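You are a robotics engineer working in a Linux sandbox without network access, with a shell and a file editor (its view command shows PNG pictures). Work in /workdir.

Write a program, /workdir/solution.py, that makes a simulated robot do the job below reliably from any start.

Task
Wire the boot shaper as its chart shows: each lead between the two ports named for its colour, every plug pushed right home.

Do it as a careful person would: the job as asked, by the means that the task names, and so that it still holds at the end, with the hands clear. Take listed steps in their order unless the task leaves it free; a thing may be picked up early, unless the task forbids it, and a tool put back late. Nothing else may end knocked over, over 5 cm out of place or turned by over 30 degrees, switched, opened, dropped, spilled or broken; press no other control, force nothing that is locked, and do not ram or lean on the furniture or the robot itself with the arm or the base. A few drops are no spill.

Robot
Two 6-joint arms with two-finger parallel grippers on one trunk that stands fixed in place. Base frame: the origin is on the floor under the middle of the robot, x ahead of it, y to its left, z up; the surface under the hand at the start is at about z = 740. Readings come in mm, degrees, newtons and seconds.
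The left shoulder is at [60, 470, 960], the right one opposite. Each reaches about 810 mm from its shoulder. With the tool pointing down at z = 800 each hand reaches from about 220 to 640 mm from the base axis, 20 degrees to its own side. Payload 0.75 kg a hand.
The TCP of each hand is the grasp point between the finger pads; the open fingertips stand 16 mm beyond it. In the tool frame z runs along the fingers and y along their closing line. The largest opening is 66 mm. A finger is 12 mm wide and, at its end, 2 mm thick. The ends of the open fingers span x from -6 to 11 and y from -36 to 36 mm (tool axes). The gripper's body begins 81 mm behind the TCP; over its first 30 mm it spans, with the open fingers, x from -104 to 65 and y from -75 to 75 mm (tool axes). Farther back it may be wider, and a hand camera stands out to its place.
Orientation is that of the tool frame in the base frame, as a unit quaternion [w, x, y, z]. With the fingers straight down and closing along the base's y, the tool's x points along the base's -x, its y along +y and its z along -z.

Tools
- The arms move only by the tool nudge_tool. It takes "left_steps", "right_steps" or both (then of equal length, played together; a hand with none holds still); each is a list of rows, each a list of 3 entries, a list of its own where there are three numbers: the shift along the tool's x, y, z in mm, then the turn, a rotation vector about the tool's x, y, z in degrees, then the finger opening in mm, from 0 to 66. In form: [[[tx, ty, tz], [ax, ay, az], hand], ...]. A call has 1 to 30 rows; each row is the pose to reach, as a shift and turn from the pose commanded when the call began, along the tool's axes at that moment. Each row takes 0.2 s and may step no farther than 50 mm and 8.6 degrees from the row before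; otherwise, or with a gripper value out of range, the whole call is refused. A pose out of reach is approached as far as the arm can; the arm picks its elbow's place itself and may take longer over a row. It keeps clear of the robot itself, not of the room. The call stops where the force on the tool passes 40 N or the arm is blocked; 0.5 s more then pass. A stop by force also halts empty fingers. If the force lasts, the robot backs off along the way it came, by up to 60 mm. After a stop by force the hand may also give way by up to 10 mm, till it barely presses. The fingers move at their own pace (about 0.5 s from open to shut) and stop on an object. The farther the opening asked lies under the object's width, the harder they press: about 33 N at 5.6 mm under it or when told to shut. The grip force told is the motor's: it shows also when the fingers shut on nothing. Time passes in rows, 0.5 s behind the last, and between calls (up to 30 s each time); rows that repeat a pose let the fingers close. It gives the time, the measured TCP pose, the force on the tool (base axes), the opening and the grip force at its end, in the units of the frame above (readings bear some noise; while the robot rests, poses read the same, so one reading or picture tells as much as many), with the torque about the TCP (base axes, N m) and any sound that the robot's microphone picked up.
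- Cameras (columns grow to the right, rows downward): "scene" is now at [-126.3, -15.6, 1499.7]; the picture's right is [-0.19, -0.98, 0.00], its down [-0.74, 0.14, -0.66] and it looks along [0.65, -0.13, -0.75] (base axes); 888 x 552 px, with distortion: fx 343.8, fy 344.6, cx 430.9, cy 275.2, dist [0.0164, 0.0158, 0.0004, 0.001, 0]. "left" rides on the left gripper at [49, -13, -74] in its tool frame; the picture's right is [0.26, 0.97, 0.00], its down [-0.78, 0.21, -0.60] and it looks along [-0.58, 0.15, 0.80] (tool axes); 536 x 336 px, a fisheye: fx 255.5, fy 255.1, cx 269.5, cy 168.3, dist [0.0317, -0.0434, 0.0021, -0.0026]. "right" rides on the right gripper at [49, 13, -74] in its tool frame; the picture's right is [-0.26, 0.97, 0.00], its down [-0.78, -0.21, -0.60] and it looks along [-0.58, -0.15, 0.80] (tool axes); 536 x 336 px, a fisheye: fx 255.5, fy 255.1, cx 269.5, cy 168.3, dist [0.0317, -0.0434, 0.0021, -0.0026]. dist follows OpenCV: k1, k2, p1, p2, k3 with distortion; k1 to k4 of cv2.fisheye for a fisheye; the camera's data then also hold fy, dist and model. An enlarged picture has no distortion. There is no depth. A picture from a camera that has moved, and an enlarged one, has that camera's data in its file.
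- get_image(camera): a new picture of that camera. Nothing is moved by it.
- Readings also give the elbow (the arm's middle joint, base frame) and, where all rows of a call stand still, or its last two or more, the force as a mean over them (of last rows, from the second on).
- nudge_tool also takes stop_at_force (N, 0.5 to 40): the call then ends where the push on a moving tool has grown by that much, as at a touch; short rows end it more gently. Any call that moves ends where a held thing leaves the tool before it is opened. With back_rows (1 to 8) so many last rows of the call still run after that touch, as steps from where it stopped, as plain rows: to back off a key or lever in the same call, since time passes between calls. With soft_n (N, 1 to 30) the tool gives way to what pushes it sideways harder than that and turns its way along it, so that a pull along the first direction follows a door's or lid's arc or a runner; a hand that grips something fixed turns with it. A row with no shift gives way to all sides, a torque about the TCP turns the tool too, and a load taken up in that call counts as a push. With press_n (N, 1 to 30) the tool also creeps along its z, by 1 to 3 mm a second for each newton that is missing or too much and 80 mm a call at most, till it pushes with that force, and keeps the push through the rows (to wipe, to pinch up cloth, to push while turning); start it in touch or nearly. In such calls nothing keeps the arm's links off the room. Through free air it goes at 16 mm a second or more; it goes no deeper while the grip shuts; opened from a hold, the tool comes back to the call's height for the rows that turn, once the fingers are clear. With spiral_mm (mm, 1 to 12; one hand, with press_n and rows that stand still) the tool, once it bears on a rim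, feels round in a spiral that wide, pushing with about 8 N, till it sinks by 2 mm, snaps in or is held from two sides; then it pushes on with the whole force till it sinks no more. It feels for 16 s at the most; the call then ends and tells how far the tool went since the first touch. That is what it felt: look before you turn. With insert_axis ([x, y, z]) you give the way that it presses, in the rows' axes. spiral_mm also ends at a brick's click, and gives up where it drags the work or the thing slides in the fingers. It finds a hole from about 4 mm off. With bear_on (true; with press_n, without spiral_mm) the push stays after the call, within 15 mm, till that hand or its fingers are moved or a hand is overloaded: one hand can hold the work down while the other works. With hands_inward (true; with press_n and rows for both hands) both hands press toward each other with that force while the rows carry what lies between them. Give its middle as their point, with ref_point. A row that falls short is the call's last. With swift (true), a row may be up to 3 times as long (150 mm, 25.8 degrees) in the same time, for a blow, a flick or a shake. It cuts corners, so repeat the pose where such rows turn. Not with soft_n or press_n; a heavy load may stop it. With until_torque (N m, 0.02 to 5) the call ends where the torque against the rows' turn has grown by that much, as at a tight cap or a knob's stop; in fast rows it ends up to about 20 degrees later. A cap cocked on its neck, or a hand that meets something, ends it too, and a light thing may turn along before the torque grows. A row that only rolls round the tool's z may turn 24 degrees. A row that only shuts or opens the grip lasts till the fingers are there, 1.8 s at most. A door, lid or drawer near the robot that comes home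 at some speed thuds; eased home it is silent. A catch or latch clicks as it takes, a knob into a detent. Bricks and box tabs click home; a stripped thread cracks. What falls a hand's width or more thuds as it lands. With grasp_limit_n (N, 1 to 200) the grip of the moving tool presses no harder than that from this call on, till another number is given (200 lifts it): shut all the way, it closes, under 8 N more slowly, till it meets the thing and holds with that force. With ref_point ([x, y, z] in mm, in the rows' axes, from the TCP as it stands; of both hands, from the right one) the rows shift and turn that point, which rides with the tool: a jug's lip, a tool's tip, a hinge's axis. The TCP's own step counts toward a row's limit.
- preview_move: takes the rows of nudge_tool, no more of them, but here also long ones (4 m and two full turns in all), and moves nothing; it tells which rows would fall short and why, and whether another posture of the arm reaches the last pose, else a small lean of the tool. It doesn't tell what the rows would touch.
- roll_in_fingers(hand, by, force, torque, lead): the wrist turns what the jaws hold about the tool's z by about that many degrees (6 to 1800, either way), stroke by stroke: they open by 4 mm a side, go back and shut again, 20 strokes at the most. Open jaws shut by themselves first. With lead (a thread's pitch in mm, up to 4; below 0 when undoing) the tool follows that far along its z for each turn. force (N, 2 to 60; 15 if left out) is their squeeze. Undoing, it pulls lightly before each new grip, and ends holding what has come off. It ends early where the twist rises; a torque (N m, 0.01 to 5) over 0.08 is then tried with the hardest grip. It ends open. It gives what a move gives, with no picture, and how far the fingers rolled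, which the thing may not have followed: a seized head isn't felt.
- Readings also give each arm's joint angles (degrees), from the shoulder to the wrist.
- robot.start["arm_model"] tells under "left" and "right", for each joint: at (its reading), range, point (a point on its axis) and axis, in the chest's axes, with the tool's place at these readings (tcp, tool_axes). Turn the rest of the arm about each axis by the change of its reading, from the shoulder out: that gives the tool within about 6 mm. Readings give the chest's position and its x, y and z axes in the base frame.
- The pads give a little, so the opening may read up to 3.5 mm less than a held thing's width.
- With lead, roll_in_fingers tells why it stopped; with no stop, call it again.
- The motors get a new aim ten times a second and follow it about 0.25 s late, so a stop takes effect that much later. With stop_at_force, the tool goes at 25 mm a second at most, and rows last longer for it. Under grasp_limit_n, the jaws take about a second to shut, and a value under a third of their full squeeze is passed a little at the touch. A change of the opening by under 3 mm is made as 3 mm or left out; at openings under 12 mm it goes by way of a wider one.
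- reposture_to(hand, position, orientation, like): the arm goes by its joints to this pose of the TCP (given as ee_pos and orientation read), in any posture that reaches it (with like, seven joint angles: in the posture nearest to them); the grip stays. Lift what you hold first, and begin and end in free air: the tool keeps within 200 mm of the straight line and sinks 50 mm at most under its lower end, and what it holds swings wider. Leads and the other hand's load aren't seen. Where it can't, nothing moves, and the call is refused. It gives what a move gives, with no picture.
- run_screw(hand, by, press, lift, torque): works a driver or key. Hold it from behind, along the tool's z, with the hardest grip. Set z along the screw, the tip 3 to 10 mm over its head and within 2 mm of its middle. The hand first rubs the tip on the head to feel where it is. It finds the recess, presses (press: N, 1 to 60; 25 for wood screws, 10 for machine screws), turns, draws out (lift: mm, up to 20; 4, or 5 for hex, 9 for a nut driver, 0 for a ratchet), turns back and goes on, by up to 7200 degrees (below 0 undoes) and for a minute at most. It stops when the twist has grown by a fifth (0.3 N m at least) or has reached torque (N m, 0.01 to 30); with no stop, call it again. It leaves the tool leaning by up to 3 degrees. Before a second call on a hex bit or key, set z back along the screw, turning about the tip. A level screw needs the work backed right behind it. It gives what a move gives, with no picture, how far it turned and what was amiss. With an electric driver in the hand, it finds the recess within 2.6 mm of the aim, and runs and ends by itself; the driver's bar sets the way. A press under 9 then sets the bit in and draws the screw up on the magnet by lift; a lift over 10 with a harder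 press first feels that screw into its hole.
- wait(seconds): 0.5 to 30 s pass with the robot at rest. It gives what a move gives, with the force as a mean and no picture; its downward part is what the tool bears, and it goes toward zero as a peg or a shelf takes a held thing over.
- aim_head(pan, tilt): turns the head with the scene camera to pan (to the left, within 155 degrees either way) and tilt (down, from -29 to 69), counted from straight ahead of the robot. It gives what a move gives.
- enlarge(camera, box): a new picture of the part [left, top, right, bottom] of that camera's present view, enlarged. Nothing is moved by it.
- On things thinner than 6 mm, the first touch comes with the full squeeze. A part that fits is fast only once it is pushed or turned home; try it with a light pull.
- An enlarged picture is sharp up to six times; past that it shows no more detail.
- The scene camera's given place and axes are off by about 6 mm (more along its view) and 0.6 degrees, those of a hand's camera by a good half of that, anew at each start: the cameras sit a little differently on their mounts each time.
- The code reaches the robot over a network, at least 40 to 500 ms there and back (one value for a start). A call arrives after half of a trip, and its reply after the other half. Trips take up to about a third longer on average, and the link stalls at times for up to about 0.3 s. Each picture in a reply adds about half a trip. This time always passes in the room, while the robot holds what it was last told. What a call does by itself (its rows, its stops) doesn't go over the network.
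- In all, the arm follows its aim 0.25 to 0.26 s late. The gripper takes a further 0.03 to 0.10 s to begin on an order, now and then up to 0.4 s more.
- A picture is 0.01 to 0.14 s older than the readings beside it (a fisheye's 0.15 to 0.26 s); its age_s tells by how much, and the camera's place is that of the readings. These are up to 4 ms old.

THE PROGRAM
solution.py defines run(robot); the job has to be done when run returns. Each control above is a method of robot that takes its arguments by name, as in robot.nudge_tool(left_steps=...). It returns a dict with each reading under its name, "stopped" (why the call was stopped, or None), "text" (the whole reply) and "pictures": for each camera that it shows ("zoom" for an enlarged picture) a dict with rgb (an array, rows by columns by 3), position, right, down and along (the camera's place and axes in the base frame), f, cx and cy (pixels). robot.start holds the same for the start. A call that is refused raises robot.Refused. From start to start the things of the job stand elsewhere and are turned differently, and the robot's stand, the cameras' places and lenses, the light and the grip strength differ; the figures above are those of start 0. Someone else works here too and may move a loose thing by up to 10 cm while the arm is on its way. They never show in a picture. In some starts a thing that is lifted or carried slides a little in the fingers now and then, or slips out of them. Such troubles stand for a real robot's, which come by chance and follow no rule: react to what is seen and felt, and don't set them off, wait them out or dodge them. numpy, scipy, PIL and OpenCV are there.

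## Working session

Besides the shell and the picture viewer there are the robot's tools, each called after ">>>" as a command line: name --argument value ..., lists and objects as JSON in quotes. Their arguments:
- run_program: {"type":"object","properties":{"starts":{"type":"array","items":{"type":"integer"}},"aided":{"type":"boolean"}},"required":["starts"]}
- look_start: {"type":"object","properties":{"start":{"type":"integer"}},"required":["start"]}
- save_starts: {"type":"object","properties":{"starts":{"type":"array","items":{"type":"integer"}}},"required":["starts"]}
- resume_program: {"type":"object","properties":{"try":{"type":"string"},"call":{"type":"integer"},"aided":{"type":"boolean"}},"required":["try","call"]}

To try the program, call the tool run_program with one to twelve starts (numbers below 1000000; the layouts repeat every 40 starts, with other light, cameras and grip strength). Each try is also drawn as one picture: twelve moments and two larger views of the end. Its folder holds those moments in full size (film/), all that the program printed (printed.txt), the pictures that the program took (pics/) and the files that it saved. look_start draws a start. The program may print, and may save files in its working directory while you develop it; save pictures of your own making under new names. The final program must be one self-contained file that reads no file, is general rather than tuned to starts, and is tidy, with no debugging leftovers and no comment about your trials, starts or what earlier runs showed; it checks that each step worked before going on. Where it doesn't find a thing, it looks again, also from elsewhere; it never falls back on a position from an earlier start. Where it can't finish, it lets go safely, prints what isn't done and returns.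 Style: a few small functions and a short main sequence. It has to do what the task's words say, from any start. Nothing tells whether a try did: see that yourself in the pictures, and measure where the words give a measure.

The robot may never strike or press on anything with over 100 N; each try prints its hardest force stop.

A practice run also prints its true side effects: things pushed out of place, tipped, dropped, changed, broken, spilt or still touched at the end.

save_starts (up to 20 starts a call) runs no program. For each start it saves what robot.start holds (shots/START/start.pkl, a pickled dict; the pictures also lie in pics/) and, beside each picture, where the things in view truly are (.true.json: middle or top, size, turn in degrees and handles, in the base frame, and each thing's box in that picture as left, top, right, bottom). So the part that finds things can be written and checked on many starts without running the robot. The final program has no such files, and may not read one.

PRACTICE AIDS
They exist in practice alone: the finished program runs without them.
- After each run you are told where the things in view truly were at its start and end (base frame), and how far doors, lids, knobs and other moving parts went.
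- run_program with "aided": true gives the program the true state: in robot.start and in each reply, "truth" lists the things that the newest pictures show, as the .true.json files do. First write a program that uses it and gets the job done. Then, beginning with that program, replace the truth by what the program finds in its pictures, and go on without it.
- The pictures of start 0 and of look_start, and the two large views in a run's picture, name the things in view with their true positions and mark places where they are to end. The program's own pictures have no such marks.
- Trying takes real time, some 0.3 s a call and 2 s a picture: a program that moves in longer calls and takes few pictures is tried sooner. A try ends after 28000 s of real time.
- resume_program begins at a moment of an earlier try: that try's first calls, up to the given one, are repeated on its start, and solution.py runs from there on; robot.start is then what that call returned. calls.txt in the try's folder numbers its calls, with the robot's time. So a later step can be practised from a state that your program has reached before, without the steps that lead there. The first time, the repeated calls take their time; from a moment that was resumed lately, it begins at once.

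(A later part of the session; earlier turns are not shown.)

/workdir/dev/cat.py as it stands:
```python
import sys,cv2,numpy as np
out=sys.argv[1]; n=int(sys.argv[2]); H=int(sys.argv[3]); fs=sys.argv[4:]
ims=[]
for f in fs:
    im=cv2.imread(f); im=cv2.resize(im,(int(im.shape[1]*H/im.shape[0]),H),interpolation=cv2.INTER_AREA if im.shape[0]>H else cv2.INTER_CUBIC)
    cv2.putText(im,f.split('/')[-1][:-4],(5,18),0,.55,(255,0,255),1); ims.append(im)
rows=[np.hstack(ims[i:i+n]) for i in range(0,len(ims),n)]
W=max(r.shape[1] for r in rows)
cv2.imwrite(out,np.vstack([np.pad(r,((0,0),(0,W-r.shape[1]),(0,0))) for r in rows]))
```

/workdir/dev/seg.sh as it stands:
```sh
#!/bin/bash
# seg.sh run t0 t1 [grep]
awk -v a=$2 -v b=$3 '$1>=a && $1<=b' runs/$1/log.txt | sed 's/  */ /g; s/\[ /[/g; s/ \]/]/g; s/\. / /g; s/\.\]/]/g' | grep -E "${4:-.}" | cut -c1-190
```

>>> run_program --starts '[74,88,92,40,41,42,43,45,47,50,51,53]' --aided true

```text
start 74: the program ran to its end; ended at 1376 s after 733 calls; force stops 4, the hardest at 40 N; side effects: none; picture: runs/039_start74/film.png
truly, at the start (base frame, mm): red lead middle [399.0, 233.0, 745.0]; red plug middle [452.0, 378.0, 747.0], turned -140.0 degrees; red plug middle [439.0, 82.0, 747.0], turned -41.0 degrees; green lead middle [373.0, -299.0, 743.0]; green plug middle [337.0, -156.0, 746.0], turned -99.0 degrees; green plug middle [316.0, -435.0, 746.0], turned -120.0 degrees; black lead middle [405.0, 227.0, 743.0]; black plug middle [399.0, 375.0, 746.0], turned -34.0 degrees; black plug middle [314.0, 109.0, 746.0], turned 178.0 degrees; yellow lead middle [380.0, -436.0, 744.0]; yellow plug middle [350.0, -292.0, 746.0], turned -98.0 degrees; yellow plug middle [319.0, -570.0, 746.0],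 turned -44.0 degrees; blue lead middle [498.0, -364.0, 765.0]; blue plug middle [420.0, -234.0, 747.0], turned -22.0 degrees; blue plug middle [530.0, -509.0, 747.0], turned 56.0 degrees
truly, at the end (base frame, mm): red lead middle [498.0, 169.0, 812.0]; red plug middle [532.0, 62.0, 789.0], turned -3.0 degrees; red plug middle [529.0, 240.0, 789.0], turned 179.0 degrees; green lead middle [508.0, 73.0, 820.0]; green plug middle [529.0, 184.0, 797.0], turned 178.0 degrees; green plug middle [532.0, 6.0, 797.0], turned -161.0 degrees; black lead middle [449.0, -44.0, 826.0]; black plug middle [532.0, -50.0, 797.0], turned -31.0 degrees; black plug middle [344.0, -50.0, 797.0], turned -95.0 degrees; yellow lead middle [549.0, -204.0, 834.0]; yellow plug middle [529.0, -284.0, 797.0], turned -179.0 degrees; yellow plug middle [532.0, -106.0, 797.0], turned 178.0 degrees; blue lead middle [535.0, -235.0, 838.0]; blue plug middle [529.0, -340.0, 789.0], turned -15.0 degrees; blue plug middle [532.0, -162.0, 789.0], turned -178.0 degrees; pressure stud middle [267.0, 631.0, 758.0], turned -90.0 degrees
truly, parts that move: spares box lid flap turns from 90 (shut) to 0 (open) degrees: 0 at the start, 0 to 0 on the way, 0 at the end

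start 88: the program ran to its end; ended at 1335 s after 731 calls; force stops 0; side effects: none; picture: runs/039_start88/film.png
truly, at the start (base frame, mm): red lead middle [402.0, 312.0, 746.0]; red plug middle [410.0, 464.0, 747.0], turned -126.0 degrees; red plug middle [486.0, 178.0, 747.0], turned 51.0 degrees; green lead middle [456.0, -246.0, 746.0]; green plug middle [375.0, -126.0, 746.0], turned 64.0 degrees; green plug middle [451.0, -395.0, 746.0], turned -149.0 degrees; black lead middle [406.0, 498.0, 743.0]; black plug middle [326.0, 624.0, 746.0], turned 0.0 degrees; black plug middle [388.0, 351.0, 746.0], turned 152.0 degrees; yellow lead middle [328.0, -204.0, 743.0]; yellow plug middle [268.0, -70.0, 746.0], turned -9.0 degrees; yellow plug middle [295.0, -348.0, 746.0], turned -165.0 degrees; blue lead middle [484.0, -221.0, 751.0]; blue plug middle [447.0, -102.0, 747.0], turned 153.0 degrees; blue plug middle [531.0, -386.0, 747.0], turned 4.0 degrees
truly, at the end (base frame, mm): red lead middle [523.0, 283.0, 819.0]; red plug middle [532.0, 212.0, 789.0], turned -5.0 degrees; red plug middle [529.0, 390.0, 790.0], turned 133.0 degrees; green lead middle [567.0, 238.0, 864.0]; green plug middle [529.0, 334.0, 797.0], turned 4.0 degrees; green plug middle [532.0, 156.0, 797.0], turned -178.0 degrees; black lead middle [456.0, 109.0, 805.0]; black plug middle [532.0, 100.0, 797.0], turned -4.0 degrees; black plug middle [344.0, 100.0, 797.0], turned -98.0 degrees; yellow lead middle [535.0, -31.0, 821.0]; yellow plug middle [532.0, 44.0, 797.0], turned 23.0 degrees; yellow plug middle [529.0, -134.0, 797.0], turned 175.0 degrees; blue lead middle [528.0, -95.0, 827.0]; blue plug middle [529.0, -190.0, 789.0], turned -94.0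 degrees; blue plug middle [532.0, -12.0, 789.0], turned -174.0 degrees; spares box lid flap middle [422.0, -577.0, 741.0], turned to 0.0 degrees (shut 90.0, open 0.0)
truly, parts that move: spares box lid flap turns from 90 (shut) to 0 (open) degrees: 0 at the start, 0 to 0 on the way, 0 at the end

start 92: the program ran to its end; ended at 1019 s after 512 calls; force stops 0; side effects: none; picture: runs/039_start92/film.png
truly, at the start (base frame, mm): red lead middle [406.0, 380.0, 748.0]; red plug middle [440.0, 531.0, 747.0], turned -111.0 degrees; red plug middle [355.0, 248.0, 747.0], turned -107.0 degrees; green lead middle [399.0, -111.0, 744.0]; green plug middle [429.0, 43.0, 746.0], turned 98.0 degrees; green plug middle [313.0, -212.0, 746.0], turned 39.0 degrees; black lead middle [270.0, 370.0, 743.0]; black plug middle [239.0, 516.0, 746.0], turned -23.0 degrees; black plug middle [201.0, 239.0, 746.0], turned -173.0 degrees; yellow lead middle [258.0, -152.0, 743.0]; yellow plug middle [206.0, -14.0, 746.0], turned -9.0 degrees; yellow plug middle [216.0, -293.0, 746.0], turned -172.0 degrees; blue lead middle [409.0, -201.0, 743.0]; blue plug middle [423.0, -64.0, 747.0], turned -106.0 degrees; blue plug middle [387.0, -358.0, 747.0], turned -120.0 degrees
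truly, at the end (base frame, mm): red lead middle [483.0, 299.0, 855.0]; red plug middle [482.0, 212.0, 789.0], turned -3.0 degrees; red plug middle [479.0, 390.0, 789.0], turned -67.0 degrees; green lead middle [467.0, 222.0, 823.0]; green plug middle [482.0, 156.0, 797.0], turned -7.0 degrees; green plug middle [479.0, 334.0, 797.0], turned -175.0 degrees; black lead middle [381.0, 80.0, 878.0]; black plug middle [482.0, 100.0, 797.0], turned -2.0 degrees; black plug middle [294.0, 100.0, 797.0], turned 70.0 degrees; yellow lead middle [488.0, -33.0, 817.0]; yellow plug middle [482.0, 44.0, 797.0], turned 25.0 degrees; yellow plug middle [479.0, -134.0, 797.0], turned -178.0 degrees; blue lead middle [472.0, -110.0, 867.0]; blue plug middle [482.0, -12.0, 789.0], turned 10.0 degrees; blue plug middle [479.0, -190.0, 789.0], turned 93.0 degrees; spares box lid flap middle [372.0, -577.0, 741.0], turned to 0.0 degrees (shut 90.0, open 0.0)
truly, parts that move: spares box lid flap turns from 90 (shut) to 0 (open) degrees: 0 at the start, 0 to 0 on the way, 0 at the end; spares box left lid wing turns from 90 (shut) to 0 (open) degrees: 0 at the start, 0 to 0 on the way, 0 at the end; spares box lid turns from 90 (shut) to 0 (open) degrees: 0 at the start, 0 to 0 on the way, 0 at the end

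start 40: the program ran to its end; ended at 948 s after 539 calls; force stops 0; side effects: none; picture: runs/039_start40/film.png
truly, at the start (base frame, mm): red lead middle [444.0, 217.0, 743.0]; red plug middle [387.0, 353.0, 747.0], turned -83.0 degrees; red plug middle [464.0, 68.0, 747.0], turned -72.0 degrees; green lead middle [460.0, -211.0, 744.0]; green plug middle [462.0, -58.0, 746.0], turned 117.0 degrees; green plug middle [376.0, -324.0, 746.0], turned 0.0 degrees; black lead middle [305.0, 131.0, 743.0]; black plug middle [258.0, 273.0, 746.0], turned -17.0 degrees; black plug middle [251.0, -7.0, 746.0], turned -166.0 degrees; yellow lead middle [329.0, -356.0, 743.0]; yellow plug middle [244.0, -239.0, 746.0], turned 1.0 degrees; yellow plug middle [326.0, -506.0, 746.0], turned -146.0 degrees; blue lead middle [455.0, -315.0, 743.0]; blue plug middle [379.0, -193.0, 747.0], turned -38.0 degrees; blue plug middle [485.0, -470.0, 747.0], turned -82.0 degrees
truly, at the end (base frame, mm): red lead middle [541.0, 157.0, 843.0]; red plug middle [532.0, 62.0, 789.0], turned 3.0 degrees; red plug middle [529.0, 240.0, 789.0], turned 8.0 degrees; green lead middle [532.0, 69.0, 824.0]; green plug middle [529.0, 184.0, 797.0], turned -88.0 degrees; green plug middle [532.0, 6.0, 797.0], turned -164.0 degrees; black lead middle [463.0, -44.0, 828.0]; black plug middle [532.0, -50.0, 797.0], turned -30.0 degrees; black plug middle [344.0, -50.0, 797.0], turned -91.0 degrees; yellow lead middle [566.0, -185.0, 864.0]; yellow plug middle [532.0, -106.0, 797.0], turned -1.0 degrees; yellow plug middle [529.0, -284.0, 797.0], turned 178.0 degrees; blue lead middle [531.0, -242.0, 850.0]; blue plug middle [529.0, -340.0, 789.0], turned 161.0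 degrees; blue plug middle [532.0, -162.0, 789.0], turned -180.0 degrees; pressure stud middle [267.0, 631.0, 758.0], turned -90.0 degrees
truly, parts that move: spares box lid flap turns from 90 (shut) to 0 (open) degrees: 0 at the start, 0 to 0 on the way, 0 at the end

start 41: the program ran to its end; ended at 1175 s after 640 calls; force stops 0; side effects: none; picture: runs/039_start41/film.png
truly, at the start (base frame, mm): red lead middle [518.0, 400.0, 743.0]; red plug middle [427.0, 519.0, 747.0], turned -59.0 degrees; red plug middle [523.0, 239.0, 747.0], turned -79.0 degrees; green lead middle [410.0, -222.0, 744.0]; green plug middle [355.0, -84.0, 746.0], turned -4.0 degrees; green plug middle [374.0, -366.0, 746.0], turned -87.0 degrees; black lead middle [453.0, 285.0, 743.0]; black plug middle [362.0, 404.0, 746.0], turned 2.0 degrees; black plug middle [447.0, 137.0, 746.0], turned -147.0 degrees; yellow lead middle [361.0, -267.0, 743.0]; yellow plug middle [303.0, -131.0, 746.0], turned 41.0 degrees; yellow plug middle [331.0, -411.0, 746.0], turned 132.0 degrees; blue lead middle [509.0, -202.0, 751.0]; blue plug middle [510.0, -48.0, 747.0], turned -71.0 degrees; blue plug middle [507.0, -344.0, 747.0], turned -77.0 degrees
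truly, at the end (base frame, mm): red lead middle [583.0, 258.0, 820.0]; red plug middle [582.0, 162.0, 789.0], turned 1.0 degrees; red plug middle [579.0, 340.0, 789.0], turned 103.0 degrees; green lead middle [564.0, 169.0, 838.0]; green plug middle [582.0, 106.0, 797.0], turned 3.0 degrees; green plug middle [579.0, 284.0, 797.0], turned -175.0 degrees; black lead middle [491.0, 73.0, 853.0]; black plug middle [582.0, 50.0, 797.0], turned -10.0 degrees; black plug middle [394.0, 50.0, 797.0], turned -90.0 degrees; yellow lead middle [601.0, -92.0, 829.0]; yellow plug middle [582.0, -6.0, 797.0], turned 18.0 degrees; yellow plug middle [579.0, -184.0, 797.0], turned -179.0 degrees; blue lead middle [595.0, -138.0, 842.0]; blue plug middle [579.0, -240.0, 789.0], turned -98.0 degrees; blue plug middle [582.0, -62.0, 789.0], turned -174.0 degrees; spares box lid flap middle [472.0, -627.0, 741.0], turned to 0.0 degrees (shut 90.0, open 0.0)
truly, parts that move: spares box lid flap turns from 90 (shut) to 0 (open) degrees: 0 at the start, 0 to 0 on the way, 0 at the end

start 42: the program ran to its end; ended at 1037 s after 569 calls; force stops 0; side effects: none; picture: runs/039_start42/film.png
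truly, at the start (base frame, mm): red lead middle [508.0, 321.0, 750.0]; red plug middle [548.0, 467.0, 747.0], turned -122.0 degrees; red plug middle [456.0, 186.0, 747.0], turned -132.0 degrees; green lead middle [509.0, -181.0, 761.0]; green plug middle [471.0, -38.0, 746.0], turned 119.0 degrees; green plug middle [476.0, -318.0, 746.0], turned -93.0 degrees; black lead middle [382.0, 298.0, 743.0]; black plug middle [346.0, 442.0, 746.0], turned -21.0 degrees; black plug middle [318.0, 163.0, 746.0], turned -170.0 degrees; yellow lead middle [392.0, -279.0, 743.0]; yellow plug middle [339.0, -141.0, 746.0], turned -12.0 degrees; yellow plug middle [351.0, -421.0, 746.0], turned -168.0 degrees; blue lead middle [490.0, -168.0, 744.0]; blue plug middle [527.0, -19.0, 747.0], turned -161.0 degrees; blue plug middle [537.0, -315.0, 747.0], turned 2.0 degrees
truly, at the end (base frame, mm): red lead middle [568.0, 223.0, 862.0]; red plug middle [582.0, 162.0, 789.0], turned -1.0 degrees; red plug middle [579.0, 340.0, 790.0], turned 105.0 degrees; green lead middle [563.0, 194.0, 856.0]; green plug middle [582.0, 106.0, 797.0], turned 0.0 degrees; green plug middle [579.0, 284.0, 797.0], turned -174.0 degrees; black lead middle [510.0, 77.0, 823.0]; black plug middle [394.0, 50.0, 797.0], turned -82.0 degrees; black plug middle [582.0, 50.0, 797.0], turned 164.0 degrees; yellow lead middle [589.0, -90.0, 816.0]; yellow plug middle [582.0, -6.0, 797.0], turned 26.0 degrees; yellow plug middle [579.0, -184.0, 797.0], turned -178.0 degrees; blue lead middle [589.0, -131.0, 841.0]; blue plug middle [579.0, -240.0, 789.0], turned 4.0 degrees; blue plug middle [582.0, -62.0, 789.0], turned -165.0 degrees; spares box lid flap middle [472.0, -627.0, 741.0], turned to 0.0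 degrees (shut 90.0, open 0.0)
truly, parts that move: spares box lid flap turns from 90 (shut) to 0 (open) degrees: 0 at the start, 0 to 0 on the way, 0 at the end

start 43: the program ran to its end; ended at 958 s after 535 calls; force stops 0; side effects: none; picture: runs/039_start43/film.png
truly, at the start (base frame, mm): red lead middle [454.0, 159.0, 744.0]; red plug middle [398.0, 298.0, 747.0], turned -42.0 degrees; red plug middle [417.0, 3.0, 747.0], turned -117.0 degrees; green lead middle [417.0, -275.0, 743.0]; green plug middle [420.0, -127.0, 746.0], turned -31.0 degrees; green plug middle [326.0, -391.0, 746.0], turned 71.0 degrees; black lead middle [442.0, 260.0, 743.0]; black plug middle [391.0, 400.0, 746.0], turned -13.0 degrees; black plug middle [392.0, 120.0, 746.0], turned -167.0 degrees; yellow lead middle [318.0, -319.0, 743.0]; yellow plug middle [237.0, -204.0, 746.0], turned 12.0 degrees; yellow plug middle [323.0, -470.0, 746.0], turned -179.0 degrees; blue lead middle [407.0, -341.0, 745.0]; blue plug middle [462.0, -198.0, 747.0], turned -158.0 degrees; blue plug middle [433.0, -493.0, 747.0], turned -23.0 degrees
truly, at the end (base frame, mm): red lead middle [545.0, 207.0, 829.0]; red plug middle [529.0, 290.0, 789.0], turned -82.0 degrees; red plug middle [532.0, 112.0, 789.0], turned 179.0 degrees; green lead middle [514.0, 125.0, 813.0]; green plug middle [529.0, 234.0, 797.0], turned -180.0 degrees; green plug middle [532.0, 56.0, 797.0], turned -151.0 degrees; black lead middle [423.0, -4.0, 830.0]; black plug middle [532.0, 0.0, 797.0], turned -19.0 degrees; black plug middle [344.0, 0.0, 797.0], turned -83.0 degrees; yellow lead middle [572.0, -135.0, 847.0]; yellow plug middle [532.0, -56.0, 797.0], turned -3.0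 degrees; yellow plug middle [529.0, -234.0, 797.0], turned 180.0 degrees; blue lead middle [571.0, -197.0, 851.0]; blue plug middle [529.0, -290.0, 789.0], turned 59.0 degrees; blue plug middle [532.0, -112.0, 789.0], turned -180.0 degrees; pressure stud middle [267.0, 681.0, 758.0], turned -90.0 degrees
truly, parts that move: spares box lid flap turns from 90 (shut) to 0 (open) degrees: 0 at the start, 0 to 0 on the way, 0 at the end

start 45: the program ran to its end; ended at 1169 s after 566 calls; force stops 1, the hardest at 40 N; side effects: none; picture: runs/039_start45/film.png
truly, at the start (base frame, mm): red lead middle [425.0, 297.0, 744.0]; red plug middle [458.0, 447.0, 747.0], turned -154.0 degrees; red plug middle [481.0, 152.0, 747.0], turned -9.0 degrees; green lead middle [359.0, -86.0, 743.0]; green plug middle [283.0, 40.0, 746.0], turned -1.0 degrees; green plug middle [345.0, -233.0, 746.0], turned -159.0 degrees; black lead middle [351.0, 402.0, 743.0]; black plug middle [298.0, 541.0, 746.0], turned -14.0 degrees; black plug middle [303.0, 261.0, 746.0], turned -164.0 degrees; yellow lead middle [295.0, -87.0, 743.0]; yellow plug middle [228.0, 44.0, 746.0], turned -6.0 degrees; yellow plug middle [270.0, -233.0, 746.0], turned -162.0 degrees; blue lead middle [455.0, -132.0, 745.0]; blue plug middle [431.0, 19.0, 747.0], turned 162.0 degrees; blue plug middle [451.0, -277.0, 747.0], turned -79.0 degrees
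truly, at the end (base frame, mm): red lead middle [509.0, 309.0, 816.0]; red plug middle [532.0, 212.0, 789.0], turned -1.0 degrees; red plug middle [529.0, 390.0, 789.0], turned 150.0 degrees; green lead middle [522.0, 230.0, 868.0]; green plug middle [532.0, 156.0, 797.0], turned 1.0 degrees; green plug middle [529.0, 334.0, 797.0], turned -163.0 degrees; black lead middle [470.0, 106.0, 821.0]; black plug middle [532.0, 100.0, 797.0], turned 1.0 degrees; black plug middle [344.0, 100.0, 797.0], turned -92.0 degrees; yellow lead middle [498.0, -39.0, 865.0]; yellow plug middle [532.0, 44.0, 797.0], turned 22.0 degrees; yellow plug middle [529.0, -134.0, 798.0], turned 175.0 degrees; blue lead middle [519.0, -87.0, 856.0]; blue plug middle [529.0, -190.0, 789.0], turned 90.0 degrees; blue plug middle [532.0, -12.0, 789.0], turned -165.0 degrees; spares box lid flap middle [422.0, -577.0, 741.0], turned to 0.0 degrees (shut 90.0, open 0.0)
truly, parts that move: spares box lid flap turns from 90 (shut) to 0 (open) degrees: 0 at the start, 0 to 0 on the way, 0 at the end

start 47: the program ran to its end; ended at 872 s after 497 calls; force stops 0; side effects: none; picture: runs/039_start47/film.png
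truly, at the start (base frame, mm): red lead middle [508.0, 384.0, 750.0]; red plug middle [562.0, 528.0, 747.0], turned -125.0 degrees; red plug middle [456.0, 252.0, 747.0], turned -117.0 degrees; green lead middle [402.0, -144.0, 744.0]; green plug middle [373.0, 1.0, 746.0], turned -166.0 degrees; green plug middle [339.0, -277.0, 746.0], turned 179.0 degrees; black lead middle [436.0, 282.0, 743.0]; black plug middle [330.0, 386.0, 746.0], turned 12.0 degrees; black plug middle [451.0, 134.0, 746.0], turned -142.0 degrees; yellow lead middle [382.0, -217.0, 743.0]; yellow plug middle [304.0, -92.0, 746.0], turned 171.0 degrees; yellow plug middle [369.0, -364.0, 746.0], turned -164.0 degrees; blue lead middle [522.0, -74.0, 743.0]; blue plug middle [511.0, 86.0, 747.0], turned -93.0 degrees; blue plug middle [525.0, -210.0, 747.0], turned -106.0 degrees
truly, at the end (base frame, mm): red lead middle [571.0, 307.0, 833.0]; red plug middle [582.0, 212.0, 789.0], turned -3.0 degrees; red plug middle [579.0, 390.0, 789.0], turned -132.0 degrees; green lead middle [583.0, 244.0, 877.0]; green plug middle [582.0, 156.0, 797.0], turned -3.0 degrees; green plug middle [579.0, 334.0, 797.0], turned 99.0 degrees; black lead middle [504.0, 119.0, 807.0]; black plug middle [582.0, 100.0, 797.0], turned -3.0 degrees; black plug middle [394.0, 100.0, 797.0], turned -91.0 degrees; yellow lead middle [605.0, -49.0, 848.0]; yellow plug middle [582.0, 44.0, 797.0], turned 25.0 degrees; yellow plug middle [579.0, -134.0, 797.0], turned 179.0 degrees; blue lead middle [599.0, -97.0, 846.0]; blue plug middle [582.0, -12.0, 789.0], turned -29.0 degrees; blue plug middle [579.0, -190.0, 789.0], turned -91.0 degrees; spares box lid flap middle [472.0, -577.0, 741.0], turned to 0.0 degrees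 (shut 90.0, open 0.0)
truly, parts that move: spares box lid flap turns from 90 (shut) to 0 (open) degrees: 0 at the start, 0 to 0 on the way, 0 at the end

start 50: the program ran to its end; ended at 831 s after 434 calls; force stops 0; side effects: none; picture: runs/039_start50/film.png
truly, at the start (base frame, mm): red lead middle [496.0, 444.0, 743.0]; red plug middle [479.0, 598.0, 747.0], turned -80.0 degrees; red plug middle [490.0, 303.0, 747.0], turned -53.0 degrees; green lead middle [405.0, -141.0, 743.0]; green plug middle [369.0, 3.0, 746.0], turned -18.0 degrees; green plug middle [348.0, -277.0, 746.0], turned -177.0 degrees; black lead middle [351.0, 440.0, 743.0]; black plug middle [295.0, 579.0, 746.0], turned -13.0 degrees; black plug middle [305.0, 299.0, 746.0], turned -163.0 degrees; yellow lead middle [330.0, -83.0, 743.0]; yellow plug middle [295.0, 61.0, 746.0], turned -19.0 degrees; yellow plug middle [273.0, -218.0, 746.0], turned -175.0 degrees; blue lead middle [506.0, -99.0, 747.0]; blue plug middle [456.0, 41.0, 747.0], turned 146.0 degrees; blue plug middle [522.0, -247.0, 747.0], turned -53.0 degrees
truly, at the end (base frame, mm): red lead middle [593.0, 338.0, 842.0]; red plug middle [582.0, 262.0, 789.0], turned 0.0 degrees; red plug middle [579.0, 440.0, 789.0], turned -28.0 degrees; green lead middle [568.0, 296.0, 881.0]; green plug middle [579.0, 384.0, 797.0], turned 11.0 degrees; green plug middle [582.0, 206.0, 797.0], turned 93.0 degrees; black lead middle [516.0, 169.0, 826.0]; black plug middle [394.0, 150.0, 797.0], turned -85.0 degrees; black plug middle [582.0, 150.0, 797.0], turned 179.0 degrees; yellow lead middle [605.0, 7.0, 872.0]; yellow plug middle [582.0, 94.0, 797.0], turned -6.0 degrees; yellow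 plug middle [579.0, -84.0, 797.0], turned -178.0 degrees; blue lead middle [582.0, -40.0, 852.0]; blue plug middle [579.0, -140.0, 789.0], turned -177.0 degrees; blue plug middle [582.0, 38.0, 789.0], turned -148.0 degrees; spares box left lid wing middle [344.0, -627.0, 741.0], turned to 0.0 degrees (shut 90.0, open 0.0)
truly, parts that move: spares box left lid wing turns from 90 (shut) to 0 (open) degrees: 0 at the start, 0 to 0 on the way, 0 at the end; spares box lid flap turns from 90 (shut) to 0 (open) degrees: 0 at the start, 0 to 0 on the way, 0 at the end

start 51: the program ran to its end; ended at 1244 s after 657 calls; force stops 0; side effects: none; picture: runs/039_start51/film.png
truly, at the start (base frame, mm): red lead middle [530.0, 378.0, 755.0]; red plug middle [551.0, 544.0, 747.0], turned 163.0 degrees; red plug middle [486.0, 255.0, 747.0], turned 17.0 degrees; green lead middle [457.0, -228.0, 743.0]; green plug middle [470.0, -81.0, 746.0], turned 27.0 degrees; green plug middle [358.0, -338.0, 746.0], turned -122.0 degrees; black lead middle [456.0, 293.0, 743.0]; black plug middle [462.0, 444.0, 746.0], turned -36.0 degrees; black plug middle [363.0, 182.0, 746.0], turned 175.0 degrees; yellow lead middle [343.0, -271.0, 743.0]; yellow plug middle [287.0, -136.0, 746.0], turned 2.0 degrees; yellow plug middle [308.0, -416.0, 746.0], turned -175.0 degrees; blue lead middle [430.0, -167.0, 746.0]; blue plug middle [521.0, -42.0, 747.0], turned -151.0 degrees; blue plug middle [420.0, -320.0, 747.0], turned -10.0 degrees
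truly, at the end (base frame, mm): red lead middle [575.0, 271.0, 839.0]; red plug middle [582.0, 162.0, 789.0], turned -3.0 degrees; red plug middle [579.0, 340.0, 789.0], turned -80.0 degrees; green lead middle [545.0, 205.0, 856.0]; green plug middle [582.0, 106.0, 797.0], turned -1.0 degrees; green plug middle [579.0, 284.0, 797.0], turned 4.0 degrees; black lead middle [503.0, 60.0, 807.0]; black plug middle [582.0, 50.0, 797.0], turned -13.0 degrees; black plug middle [394.0, 50.0, 797.0], turned -90.0 degrees; yellow lead middle [616.0, -87.0, 861.0]; yellow plug middle [582.0, -6.0, 797.0], turned 20.0 degrees; yellow plug middle [579.0, -184.0, 797.0], turned -179.0 degrees; blue lead middle [581.0, -169.0, 841.0]; blue plug middle [582.0, -62.0, 789.0], turned 8.0 degrees; blue plug middle [579.0, -240.0, 789.0], turned -178.0 degrees; spares box lid flap middle [472.0, -627.0, 741.0], turned to 0.0 degrees (shut 90.0, open 0.0)
truly, parts that move: spares box lid flap turns from 90 (shut) to 0 (open) degrees: 0 at the start, 0 to 0 on the way, 0 at the end

start 53: the program ran to its end; ended at 1070 s after 543 calls; force stops 1, the hardest at 40 N; side effects: none; picture: runs/039_start53/film.png
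truly, at the start (base frame, mm): red lead middle [371.0, 392.0, 745.0]; red plug middle [463.0, 516.0, 747.0], turned -178.0 degrees; red plug middle [364.0, 237.0, 747.0], turned -23.0 degrees; green lead middle [391.0, -97.0, 743.0]; green plug middle [385.0, 50.0, 746.0], turned -28.0 degrees; green plug middle [308.0, -219.0, 746.0], turned 175.0 degrees; black lead middle [301.0, 400.0, 743.0]; black plug middle [253.0, 541.0, 746.0], turned -15.0 degrees; black plug middle [248.0, 261.0, 746.0], turned -167.0 degrees; yellow lead middle [258.0, -198.0, 743.0]; yellow plug middle [193.0, -67.0, 746.0], turned 1.0 degrees; yellow plug middle [231.0, -344.0, 746.0], turned -163.0 degrees; blue lead middle [358.0, -256.0, 744.0]; blue plug middle [397.0, -106.0, 747.0], turned -163.0 degrees; blue plug middle [403.0, -402.0, 747.0], turned -2.0 degrees
truly, at the end (base frame, mm): red lead middle [472.0, 285.0, 836.0]; red plug middle [482.0, 212.0, 789.0], turned 1.0 degrees; red plug middle [479.0, 390.0, 789.0], turned -163.0 degrees; green lead middle [471.0, 227.0, 862.0]; green plug middle [482.0, 156.0, 797.0], turned -1.0 degrees; green plug middle [479.0, 334.0, 797.0], turned -156.0 degrees; black lead middle [417.0, 105.0, 821.0]; black plug middle [482.0, 100.0, 797.0], turned -1.0 degrees; black plug middle [294.0, 100.0, 797.0], turned -104.0 degrees; yellow lead middle [502.0, -37.0, 876.0]; yellow plug middle [482.0, 44.0, 797.0], turned 27.0 degrees; yellow plug middle [479.0, -134.0, 797.0], turned -179.0 degrees; blue lead middle [500.0, -88.0, 836.0]; blue plug middle [479.0, -190.0, 789.0], turned 2.0 degrees; blue plug middle [482.0, -12.0, 789.0], turned -173.0 degrees; spares box lid flap middle [372.0, -577.0, 741.0], turned to 0.0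 degrees (shut 90.0, open 0.0)
truly, parts that move: spares box lid flap turns from 90 (shut) to 0 (open) degrees: 0 at the start, 0 to 0 on the way, 0 at the end
```

```bash
cd /workdir; python dev/sum.py runs/039_*; grep -HE "TROUBLE|stopped|LOST|UNPLUG|DOUBT|WOUND" runs/039_*/log.txt | sed 's/runs.039_start//;s/.log.txt//' | cut -c1-150
```

```text
== runs/039_start40 10/10 P11 P11 P111n P! D14 D12 D23 P11 P12 R D31 P11 | 945.6 END real 2742
   286 v047 red L (456,92 y-168) t90/0 c0 -> (405,210 y72 p10) LEFTF HEAT !! the plug or the port is not to be seen
== runs/039_start41 10/10 P17 R P11 R! P11 R R D14 P13 D12 D! P19 Paa! P21 R D11 P11 | 1172.4 END real 2927
   243 v032 red L (539,226 y-90) t90/0 c13 -> (387,156 y-179) !! it is not where it was seen
   676 v087 blu R (488,-61 y114) t55/0 c26 -> RIGHTF HEAT !! there is no room for the hand
   807 v109 yel R (500,-189 y-174) t90/0 c0 -> (409,-143 y120 p10) PROBE R askew askew !! the plug lies askew in the fingers
== runs/039_start42 10/10 P110 R D11 D32 Paa! P11 P17 D21 R P12 P31 D11 D12 | 1033.7 END real 2732
   339 v055 red L (465,121 y132) t90/0 c13 -> (389,189 y-128 p10) LEFTF HEAT askew askew !! the plug lies askew in the fingers
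== runs/039_start43 10/10 P12 D12 P11 R R P13 D12 D11 P! R P12 P19 D22 P12 | 955.5 END real 2629
   533 v075 gre L (435,-70 y-162) t90/0 c45 -> (426,-110 y-80 p10) LEFTF PROBE !! the fingers closed to 0.0 mm
== runs/039_start45 11/10 P18 P11 D21 D! D12 P12 D11 D! ?! D! ?90d! D11 D21 P12 D11* P11 | 1163.0 END real 2902
   292 v044 red L (469,253 y-60) t55/0 c64 -> LEFTF HEAT !! the fingers closed to 24.8 mm
   574 v079 blu R (444,-39 y-30) t55/0 c26 -> RIGHTF HEAT !! it is not where it was seen
   604 v081 blu search !! no way to take the blue lead
   619 v083 blu R (444,-39 y-30) t55/0 c22 -> RIGHTF HEAT !! it is not where it was seen
   646 v085 blu search search search search !! no way to take the blue lead DRAWN True
== runs/039_start47 10/10 P14 P11 D31 P16 P13 D11 P13 P! P11 P11 P11 | 869.5 END real 2519
   587 v094 yel R (463,-63 y174) t90/0 c0 -> (407,-83 y120 p10) PROBE R !! the hand cannot get at the port
== runs/039_start50 10/10 P12 P11 P13 P11 P13 D11 P21 P12 D11 D11 | 826.2 END real 2394
== runs/039_start51 10/10 D13 D11 P11 Paa! D19 P110 R P32 R P12 D10! Daa! D111 P11 P11 | 1239.8 END real 3259
   237 v036 blu R (455,-295 y-156) t90/0 c0 -> (453,-204 y-59 p10) RIGHTF HEAT askew askew !! the plug lies askew in the fingers
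   825 v113 red L (410,165 y-144) t55/0 c26 -> LEFTF HEAT e1 p0 !! the plug or the port is not to be seen
   903 v125 red L (413,170 y-114) t55/0 c26 -> LEFTF HEAT askew askew !! the plug lies askew in the fingers
== runs/039_start53 10/10 R D11 D11 P14 P11 P12 P31 D11 P14 D11 P! ?! ?! P11!* | 1065.8 END real 2733
   775 v114 bla search L (271,227 y72) t90/0 c22 -> (336,272 y101 p10) START SWITCH OUT !! it is not where it was seen
   807 v118 bla search search search search !! no way to take the black lead
   868 v123 bla search search search search !! no way to take the black lead
   930 v128 bla search search search L (321,155 y84) t90/0 c13 -> (336,-60 y-103 p10) START SWITCH OUT [40N] OK e1 p1
== runs/039_start74 10/10 P12 D11 R D12 Paa! D14 P12 P11 R P12 D113n D31 P! D! Paa! D414n* | 1373.6 END real 3325
   292 v040 blu R (429,-153 y132) t90/0 c0 -> (354,-300 y-97 p10) RIGHTF HEAT askew askew !! the plug lies askew in the fingers
   968 v141 bla L (324,69 y138) t90/0 c0 -> (376,30 y-102 p10) START SWITCH OUT !! START SWITCH OUT cannot be told from its neighbours
   1062 v148 bla L (343,11 y-138) t55/0 c13 -> START SWITCH OUT !! the plug or the port is not to be seen
   1134 v155 bla L (332,15 y-162) t72/0 c22 -> (443,120 y27 p10) START SWITCH OUT askew askew !! the plug lies askew in the fingers
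== runs/039_start88 10/10 P14 R R D22 P10! D15 P13 R D12 D32 P! P11 P17 R D11 Pa! D11 | 1331.1 END real 3280
   284 v035 red L (375,159 y96) t90/0 c0 -> (331,226 y-128 p10) LEFTF HEAT e1 p0 !! the plug or the port is not to be seen
   754 v111 blu R (411,-81 y-168) t90/0 c13 -> (405,-158 y-59 p10) RIGHTF HEAT !! the plug or the port is not to be seen [thud]
   1143 v160 bla search search L (431,174 y-156) t90/0 c0 -> (386,271 y102 p10) START SWITCH OUT askew !! the plug or the port is not to be seen
== runs/039_start92 10/10 P12 P11 R R D21 P14 P12 T D11 D11 P14 P11 P11 | 1013.3 END real 2637
40: 358.6 TROUBLE Trouble('the plug or the port is not to be seen')
41: 259.7 TROUBLE Trouble('it is not where it was seen')
41: 690.0 TROUBLE Trouble('there is no room for the hand')
41: 881.7 TROUBLE Trouble('the plug lies askew in the fingers')
42: 411.4 TROUBLE Trouble('the plug lies askew in the fingers')
43: 557.0 TROUBLE Trouble('the fingers closed to 0.0 mm')
45: 324.6 TROUBLE Trouble('the fingers closed to 24.8 mm')
45: 593.5 TROUBLE Trouble('it is not where it was seen')
45: 612.0 TROUBLE Trouble('no way to take the blue lead')
45: 637.0 TROUBLE Trouble('it is not where it was seen')
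45: 683.0 TROUBLE Trouble('no way to take the blue lead')
45: 689.7 UNPLUG blue HEAT R right 15
45: 718.2      ! stopped in row 12 (right hand): the arm was blocked
45: 722.9      ! stopped in row 10 (right hand): the arm was blocked
45: 727.4      ! stopped in row 9 (right hand): the arm was blocked
45: 732.0      ! stopped in row 10 (right hand): the arm was blocked
45: 736.6      ! stopped in row 9 (right hand): the arm was blocked
45: 741.1      ! stopped in row 10 (right hand): the arm was blocked
45: 745.6      ! heard: pop | stopped in row 9 (right hand): the arm was blocked
45: 749.6   UNPLUGGED HEAT R
45:1030.7      ! stopped in row 1 (left hand): F passed its limit at 40 N 
47: 640.8 TROUBLE Trouble('the hand cannot get at the port')
51: 308.4 TROUBLE Trouble('the plug lies askew in the fingers')
51: 896.1 TROUBLE Trouble('the plug or the port is not to be seen')
51: 955.5 TROUBLE Trouble('the plug lies askew in the fingers')
53: 800.9 TROUBLE Trouble('it is not where it was seen')
53: 857.4 TROUBLE Trouble('no way to take the black lead')
53: 920.5 TROUBLE Trouble('no way to take the black lead')
53: 994.2      ! stopped in row 1 (left hand): F passed its limit at 40 N 
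74: 373.4 TROUBLE Trouble('the plug lies askew in the fingers')
74:1023.0    DOUBT
74:1027.8    DOUBT
74:1033.2    DOUBT
74:1055.2 TROUBLE Trouble('START SWITCH OUT cannot be told from its neighbours')
74:1126.8 TROUBLE Trouble('the plug or the port is not to be seen')
74:1218.8 TROUBLE Trouble('the plug lies askew in the fingers')
74:1330.7      ! stopped in row 8 (left hand): F passed its limit at 40 N 
74:1333.0      ! stopped in row 7 (left hand): F passed its limit at 40 N 
74:1335.5      ! stopped in row 8 (left hand): F passed its limit at 40 N 
74:1338.0      ! stopped in row 8 (left hand): F passed its limit at 40 N 
88: 375.4 TROUBLE Trouble('the plug or the port is not to be seen')
88: 413.8    DOUBT
88: 829.0 TROUBLE Trouble('the plug or the port is not to be seen')
88:1259.7 TROUBLE Trouble('the plug or the port is not to be seen')
```

```bash
cd /workdir && for a in 40:340:359 51:868:890 74:1095:1120 88:350:368 88:805:822 88:1235:1252; do IFS=: read s t0 t1 <<< $a; echo == $s; dev/seg.sh 039_start$s $t0 $t1 | grep -E "look|held|port|RECOVER|SEEK|heard|grip" | tail -5 | cut -c1-210; done
```

```text
== 40
 350.9 grip 0 4 -> 14.5 6.2 [395.4 181.2 773.5]
 356.6 grip 28 200 -> 27.3 0.0 [401.4 196.3 757]
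 358.6 TROUBLE Trouble('the plug or the port is not to be seen')
== 51
 869.4 look v122 pad [-13.8 0.8 -6.9] tilt 56 rot [-1 -1 -1] [100 97 89] disc d [0 -0.2 0.9] 100 tip [-1.4 -0.5] gap 30.0 pr 30.0 lean [1 0] tz [(817, 4)]
 871.1 look v123 pad [-13.7 0.5 -6.5] tilt 57 rot [-1 -2 0] [100 95 93] disc d [0.2 -0 0.1] 100 tip [-1.4 -0.5] gap 30.7 pr 30.7 lean [1 0] tz [(818, 4)]
 872.9 look v124 pad [-14.1 0.7 -6.6] tilt 57 rot [-1 -2 -1] [100 100 92] disc d [0 0 0] 0 tip [0.3 0.8] gap 32.8 pr 33.3 lean [0 0] tz [(820, 3)]
 875.1 RECOVER Trouble('the plug or the port is not to be seen')
 887.2 grip 0 4 -> 14.6 6.3 [421.1 185.1 776.8]
== 74
1099.9 look v153 pad [-1 2.3 2.3] tilt 62 rot [1 -7 1] [90 99 91] disc d [3 -0.4 -0.3] 100 tip [2.4 99] gap 51.2 pr 51.2 lean [4 -20] tz []
1105.3 SEEK [17, 31, 29, 30]
1105.3 look v154 pad [-0.8 2.8 2.6] tilt 62 rot [0 -7 1] [72 89 92] disc d [-1.1 1.6 -3.7] 17 tip [1 8.9] gap 29.6 pr 29.6 lean [0 -1] tz [(840, 2)]
1105.3 RECOVER Trouble('the plug or the port is not to be seen')
1118.8 grip 0 4 -> 12.0 5.2 [353.6 32.2 773.6]
== 88
 352.5 look v046 pad [-13.2 0.1 2.3] tilt 43 rot [-1 12 1] [100 100 89] disc d [-4.3 3.6 -3.7] 100 tip [11.3 -3.7] gap 29.0 pr 36.5 lean [-6 -1] tz [(819, 6)]
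 354.4 look v047 pad [-12.8 0.4 2.4] tilt 44 rot [-2 11 1] [100 93 86] disc d [3.9 -1.2 1.5] 29 tip [-3 1] gap 33.5 pr 33.5 lean [-1 2] tz [(819, 2)]
 356.6 RECOVER Trouble('the plug or the port is not to be seen')
 365.5 grip 0 4 -> 14.6 6.0 [351.4 252.5 771.3]
== 88
 807.4 SEEK [42, 38, 34, 35]
 807.4 look v117 pad [-4.7 -0.4 -1.5] tilt 76 rot [1 -21 0] [86 98 58] disc d [-0.6 -3.9 0.8] 42 tip [-8.4 5.6] gap 45.3 pr 45.3 lean [5 -2] tz [(833, 0)]
 807.4 RECOVER Trouble('the plug or the port is not to be seen')
 820.9 grip 0 4 -> 14.6 6.1 [389.3 -133.1 774.5]
== 88
1238.7 SEEK [18, 36, 26, 24]
1238.7 look v169 pad [-18.1 1.9 2.1] tilt 76 rot [5 -21 0] [95 77 70] disc d [-17.8 -21.9 17.3] 36 tip [23.8 32.8] gap 9.2 pr 9.2 lean [4 -5] tz [(826, 4)]
1238.7 RECOVER Trouble('the plug or the port is not to be seen')
1249.2 grip 0 4 -> 12.0 5.5 [390.9 241.7 772.6]
```

```bash
cd /workdir && dev/seg.sh 039_start40 320 345 | grep -E "look|held|port|RECOVER|SEEK|heard" | cut -c1-210; python dev/cat.py tmp/o.png 4 400 $(ls runs/039_start40/v05*_disc.jpg | head -2) runs/039_start51/v124*.jpg runs/039_start74/v153*.jpg runs/039_start74/v154*.jpg runs/039_start88/v047*.jpg runs/039_start88/v117*.jpg runs/039_start88/v169*.jpg
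```

```text
 324.0 held v050 True pad [-3.5 1.9 -3.4] tilt 68 rot [-1 -13 0] [100 100 100] gap 13.9
 332.2 port v051 LEFT FORM HEAT off [-2.1 -15.6 4.3] exp [0.2 -21.5 4.9] -76:1.10 -17:1.99 -16:2.01 -15:2.00 43:1.54
 332.2 look v052 pad [-4.4 1.9 -3] tilt 69 rot [-1 -14 -1] [100 91 100] disc d [-1.5 -0.2 3.9] 100 tip [-115.1 8.1] gap 68.3 pr 68.3 lean [24 6] tz []
 337.9 SEEK [0, 10, 13, 14]
 337.9 look v053 pad [-3.9 1 -3] tilt 67 rot [-1 -12 -1] [84 100 93] disc d [-8.4 1.8 13.7] 14 tip [-1.3 -4.9] gap 29.3 pr 29.3 lean [-1 0] tz [(832, 0)]
 337.9 RECOVER Trouble('the plug or the port is not to be seen')
```

View /workdir/tmp/o.png

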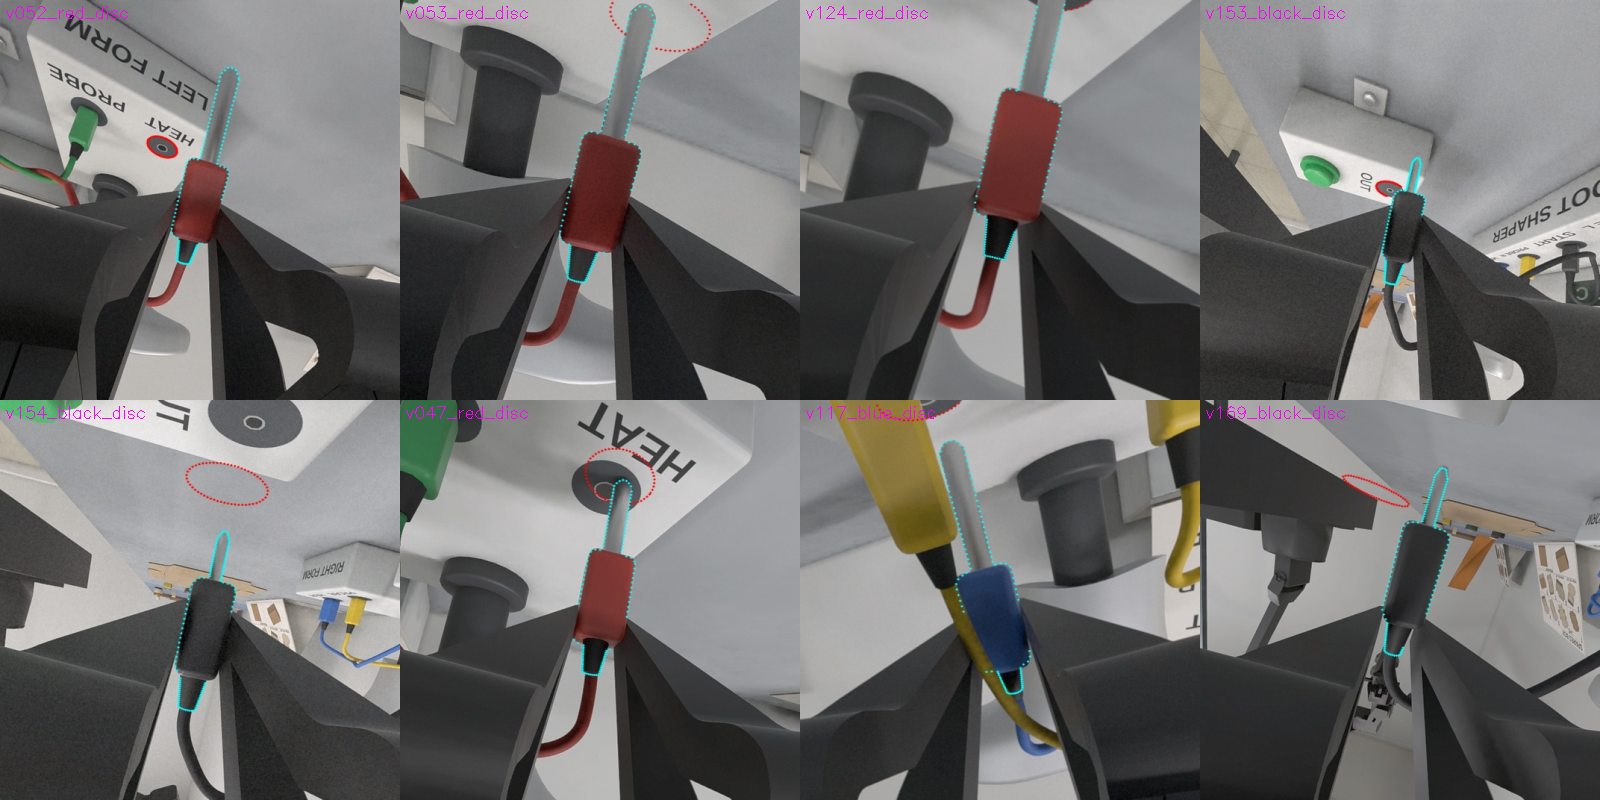

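```bash
cd /workdir && dev/seg.sh 039_start53 770 1000 | grep -E "SURVEY|SEARCH|conf|PLAN|sight|TROUBLE" | cut -c1-260; python dev/cat.py tmp/o.png 3 400 runs/039_start53/v11[4-6]*.jpg runs/039_start53/v119*.jpg runs/039_start53/v120*.jpg runs/039_start53/v121*.jpg
```

```text
 774.9 SURVEY v114 black | true [482, 100, 797]t0 [318, 151, 747]t86
 774.9 conf (200,494,740 y60 p0)1.9/0.26 (199,495,739 y60 p0)1.8/0.27 (193,482,752 y60 p-40)1.2/0.26 (209,502,746 y-108 p0)0.9/0.24 (210,504,746 y-108 p0)0.9/0.28 (201,485,758 y-102 p-40)0.9
 787.5 SEARCH v115 black (271,227,746 y72 p-0) | true [482, 100, 797]t0 [318, 151, 747]t86
 787.5 conf (279,272,776 y72 p0)2.0/0.20 (281,273,776 y66 p0)2.2/0.24 (282,282,787 y60 p-40)2.2/0.31 (267,309,747 y-138 p0)1.0/0.45 (267,309,747 y-138 p0)1.0/0.46 (274,320,759 y-126 p-40)1.2
 787.5 PLAN left (271,227,746 y72 p-0) t90/0 c22 -> (336,272,747 y101 p10) START SWITCH OUT
 793.8 sight v116 (244,197,764 y81 p-1) d [-27.6 -30.7 17.8] [42 76 74]
 796.6 sight v117 (246,178,767 y101 p0) d [2.3 -18.6 3] [19 74 83]
 800.9 TROUBLE Trouble('it is not where it was seen')
 807.0 SURVEY v118 black | true [482, 100, 797]t0 [318, 151, 747]t86
 807.0 conf (453,306,743 y162 p0)2.1/0.36 (450,308,741 y162 p0)2.2/0.37 (450,299,761 y-162 p-40)1.3/0.48 (470,307,755 y12 p0)1.8/0.42 (464,305,751 y18 p0)2.3/0.49 (451,309,762 y-12 p-40)0.7/
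 819.7 SEARCH v119 black | true [482, 100, 797]t0 [318, 151, 747]t86
 819.7 conf (273,268,776 y66 p0)2.0/0.28 (275,268,776 y66 p0)2.2/0.32 (276,278,788 y54 p-40)2.3/0.31 (265,304,749 y-126 p0)0.6/0.30 (265,304,749 y-126 p0)0.7/0.34 (274,319,758 y-114 p-40)0.9
 827.1 SEARCH v120 black | true [482, 100, 797]t0 [318, 151, 747]t86
 827.1 conf (342,126,748 y132 p0)1.6/0.59 (388,126,756 y108 p0)1.9/0.52 (385,130,772 y114 p-40)2.4/0.55 (341,123,749 y-54 p0)2.2/0.28 (344,122,751 y-48 p0)2.0/0.28 (344,129,765 y-48 p-40)1.6
 842.0 SEARCH v121 black | true [482, 100, 797]t0 [318, 151, 747]t86
 842.0 conf (295,85,775 y-66 p0)2.1/0.33 (304,76,771 y-48 p0)2.3/0.39 (302,69,783 y-48 p-40)2.6/0.48 (294,83,774 y120 p0)0.7/0.28 (297,84,775 y102 p0)0.7/0.37 (289,39,759 y114 p-40)1.0/0.35 
 857.4 SEARCH v122 black | true [482, 100, 797]t0 [318, 151, 747]t86
 857.4 conf (277,-287,775 y-78 p0)2.3/0.43 (277,-294,769 y-78 p0)2.2/0.39 (278,-301,783 y-78 p-40)2.4/0.50 (274,-290,772 y114 p0)0.9/0.30 (274,-290,772 y114 p0)1.0/0.32 (270,-331,759 y132 p-
 857.4 TROUBLE Trouble('no way to take the black lead')
 867.8 SURVEY v123 black | true [482, 100, 797]t0 [318, 151, 747]t86
 867.8 conf (570,696,755 y-132 p0)1.3/0.55 (571,688,755 y-102 p0)2.0/0.28 (548,691,761 y-108 p-40)1.0/0.05 (558,694,746 y60 p0)1.8/0.12 (558,695,746 y60 p0)1.8/0.11 (556,677,767 y72 p-40)1.3
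 881.6 SEARCH v124 black | true [482, 100, 797]t0 [318, 151, 747]t86
 881.6 conf (275,270,776 y66 p0)2.5/0.42 (277,270,776 y60 p0)2.3/0.28 (275,279,788 y60 p-40)2.4/0.39 (265,306,747 y-132 p0)0.7/0.29 (265,306,747 y-132 p0)0.7/0.32 (274,320,758 y-114 p-40)1.1
 889.6 SEARCH v125 black | true [482, 100, 797]t0 [318, 151, 747]t86
 889.6 conf (340,126,746 y132 p0)1.7/0.56 (390,123,758 y114 p0)1.8/0.49 (386,129,772 y108 p-40)2.0/0.57 (354,115,756 y-36 p0)2.1/0.19 (344,123,749 y-48 p0)2.5/0.47 (389,126,775 y-60 p-40)0.6
 904.7 SEARCH v126 black | true [482, 100, 797]t0 [318, 151, 747]t86
 904.7 conf (292,87,775 y-66 p0)2.1/0.34 (316,59,759 y-42 p0)2.0/0.20 (300,68,781 y-48 p-40)2.5/0.40 (282,53,749 y126 p0)0.7/0.29 (293,83,772 y120 p0)0.7/0.29 (286,42,759 y120 p-40)1.2/0.39 
 920.5 SEARCH v127 black | true [482, 100, 797]t0 [318, 151, 747]t86
 920.5 conf (277,-287,775 y-78 p0)2.4/0.49 (278,-293,771 y-78 p0)2.2/0.29 (277,-295,786 y-72 p-40)2.3/0.35 (275,-294,769 y114 p0)1.0/0.35 (274,-290,772 y114 p0)1.0/0.36 (272,-332,759 y132 p-
 920.5 TROUBLE Trouble('no way to take the black lead')
 930.1 SURVEY v128 black | true [482, 100, 797]t0 [318, 151, 747]t86
 930.1 conf (552,703,741 y-102 p0)1.2/0.02 (554,668,742 y-108 p0)1.9/0.17 (549,691,761 y-108 p-40)1.0/0.06 (570,696,753 y48 p0)1.4/0.57 (558,695,745 y60 p0)1.8/0.11 (560,682,768 y66 p-40)1.3
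 943.5 SEARCH v129 black | true [482, 100, 797]t0 [318, 151, 747]t86
 943.5 conf (273,269,776 y66 p0)2.3/0.35 (273,269,776 y66 p0)2.1/0.25 (276,279,788 y54 p-40)2.4/0.33 (262,308,746 y-138 p0)0.8/0.41 (262,308,746 y-138 p0)0.8/0.39 (271,319,758 y-120 p-40)1.1
 951.5 SEARCH v130 black | true [482, 100, 797]t0 [318, 151, 747]t86
 951.5 conf (386,123,758 y114 p0)2.1/0.57 (386,123,758 y114 p0)2.0/0.46 (383,133,769 y102 p-40)2.0/0.55 (340,123,749 y-54 p0)2.0/0.22 (345,123,750 y-42 p0)1.9/0.59 (344,127,766 y-48 p-40)1.2
 966.9 SEARCH v131 black (321,155,746 y84 p0) | true [482, 100, 797]t0 [318, 151, 747]t86
 966.9 conf (388,75,767 y-132 p0)2.1/0.43 (389,79,769 y-138 p0)2.2/0.38 (384,70,780 y-138 p-40)2.1/0.42 (382,73,764 y66 p0)1.3/0.32 (381,68,760 y72 p0)1.2/0.20 (376,57,770 y60 p-40)0.8/0.39 
 976.0 PLAN left (321,155,746 y84 p0) t90/0 c13 -> (336,-60,747 y-103 p10) START SWITCH OUT
 982.1 sight v132 (322,151,740 y104 p-1) d [1.3 -4.2 -6.3] [58 24 92]
 985.3 sight v133 (323,148,745 y111 p-4) d [0.4 -3.2 4.8] [75 85 100]
```

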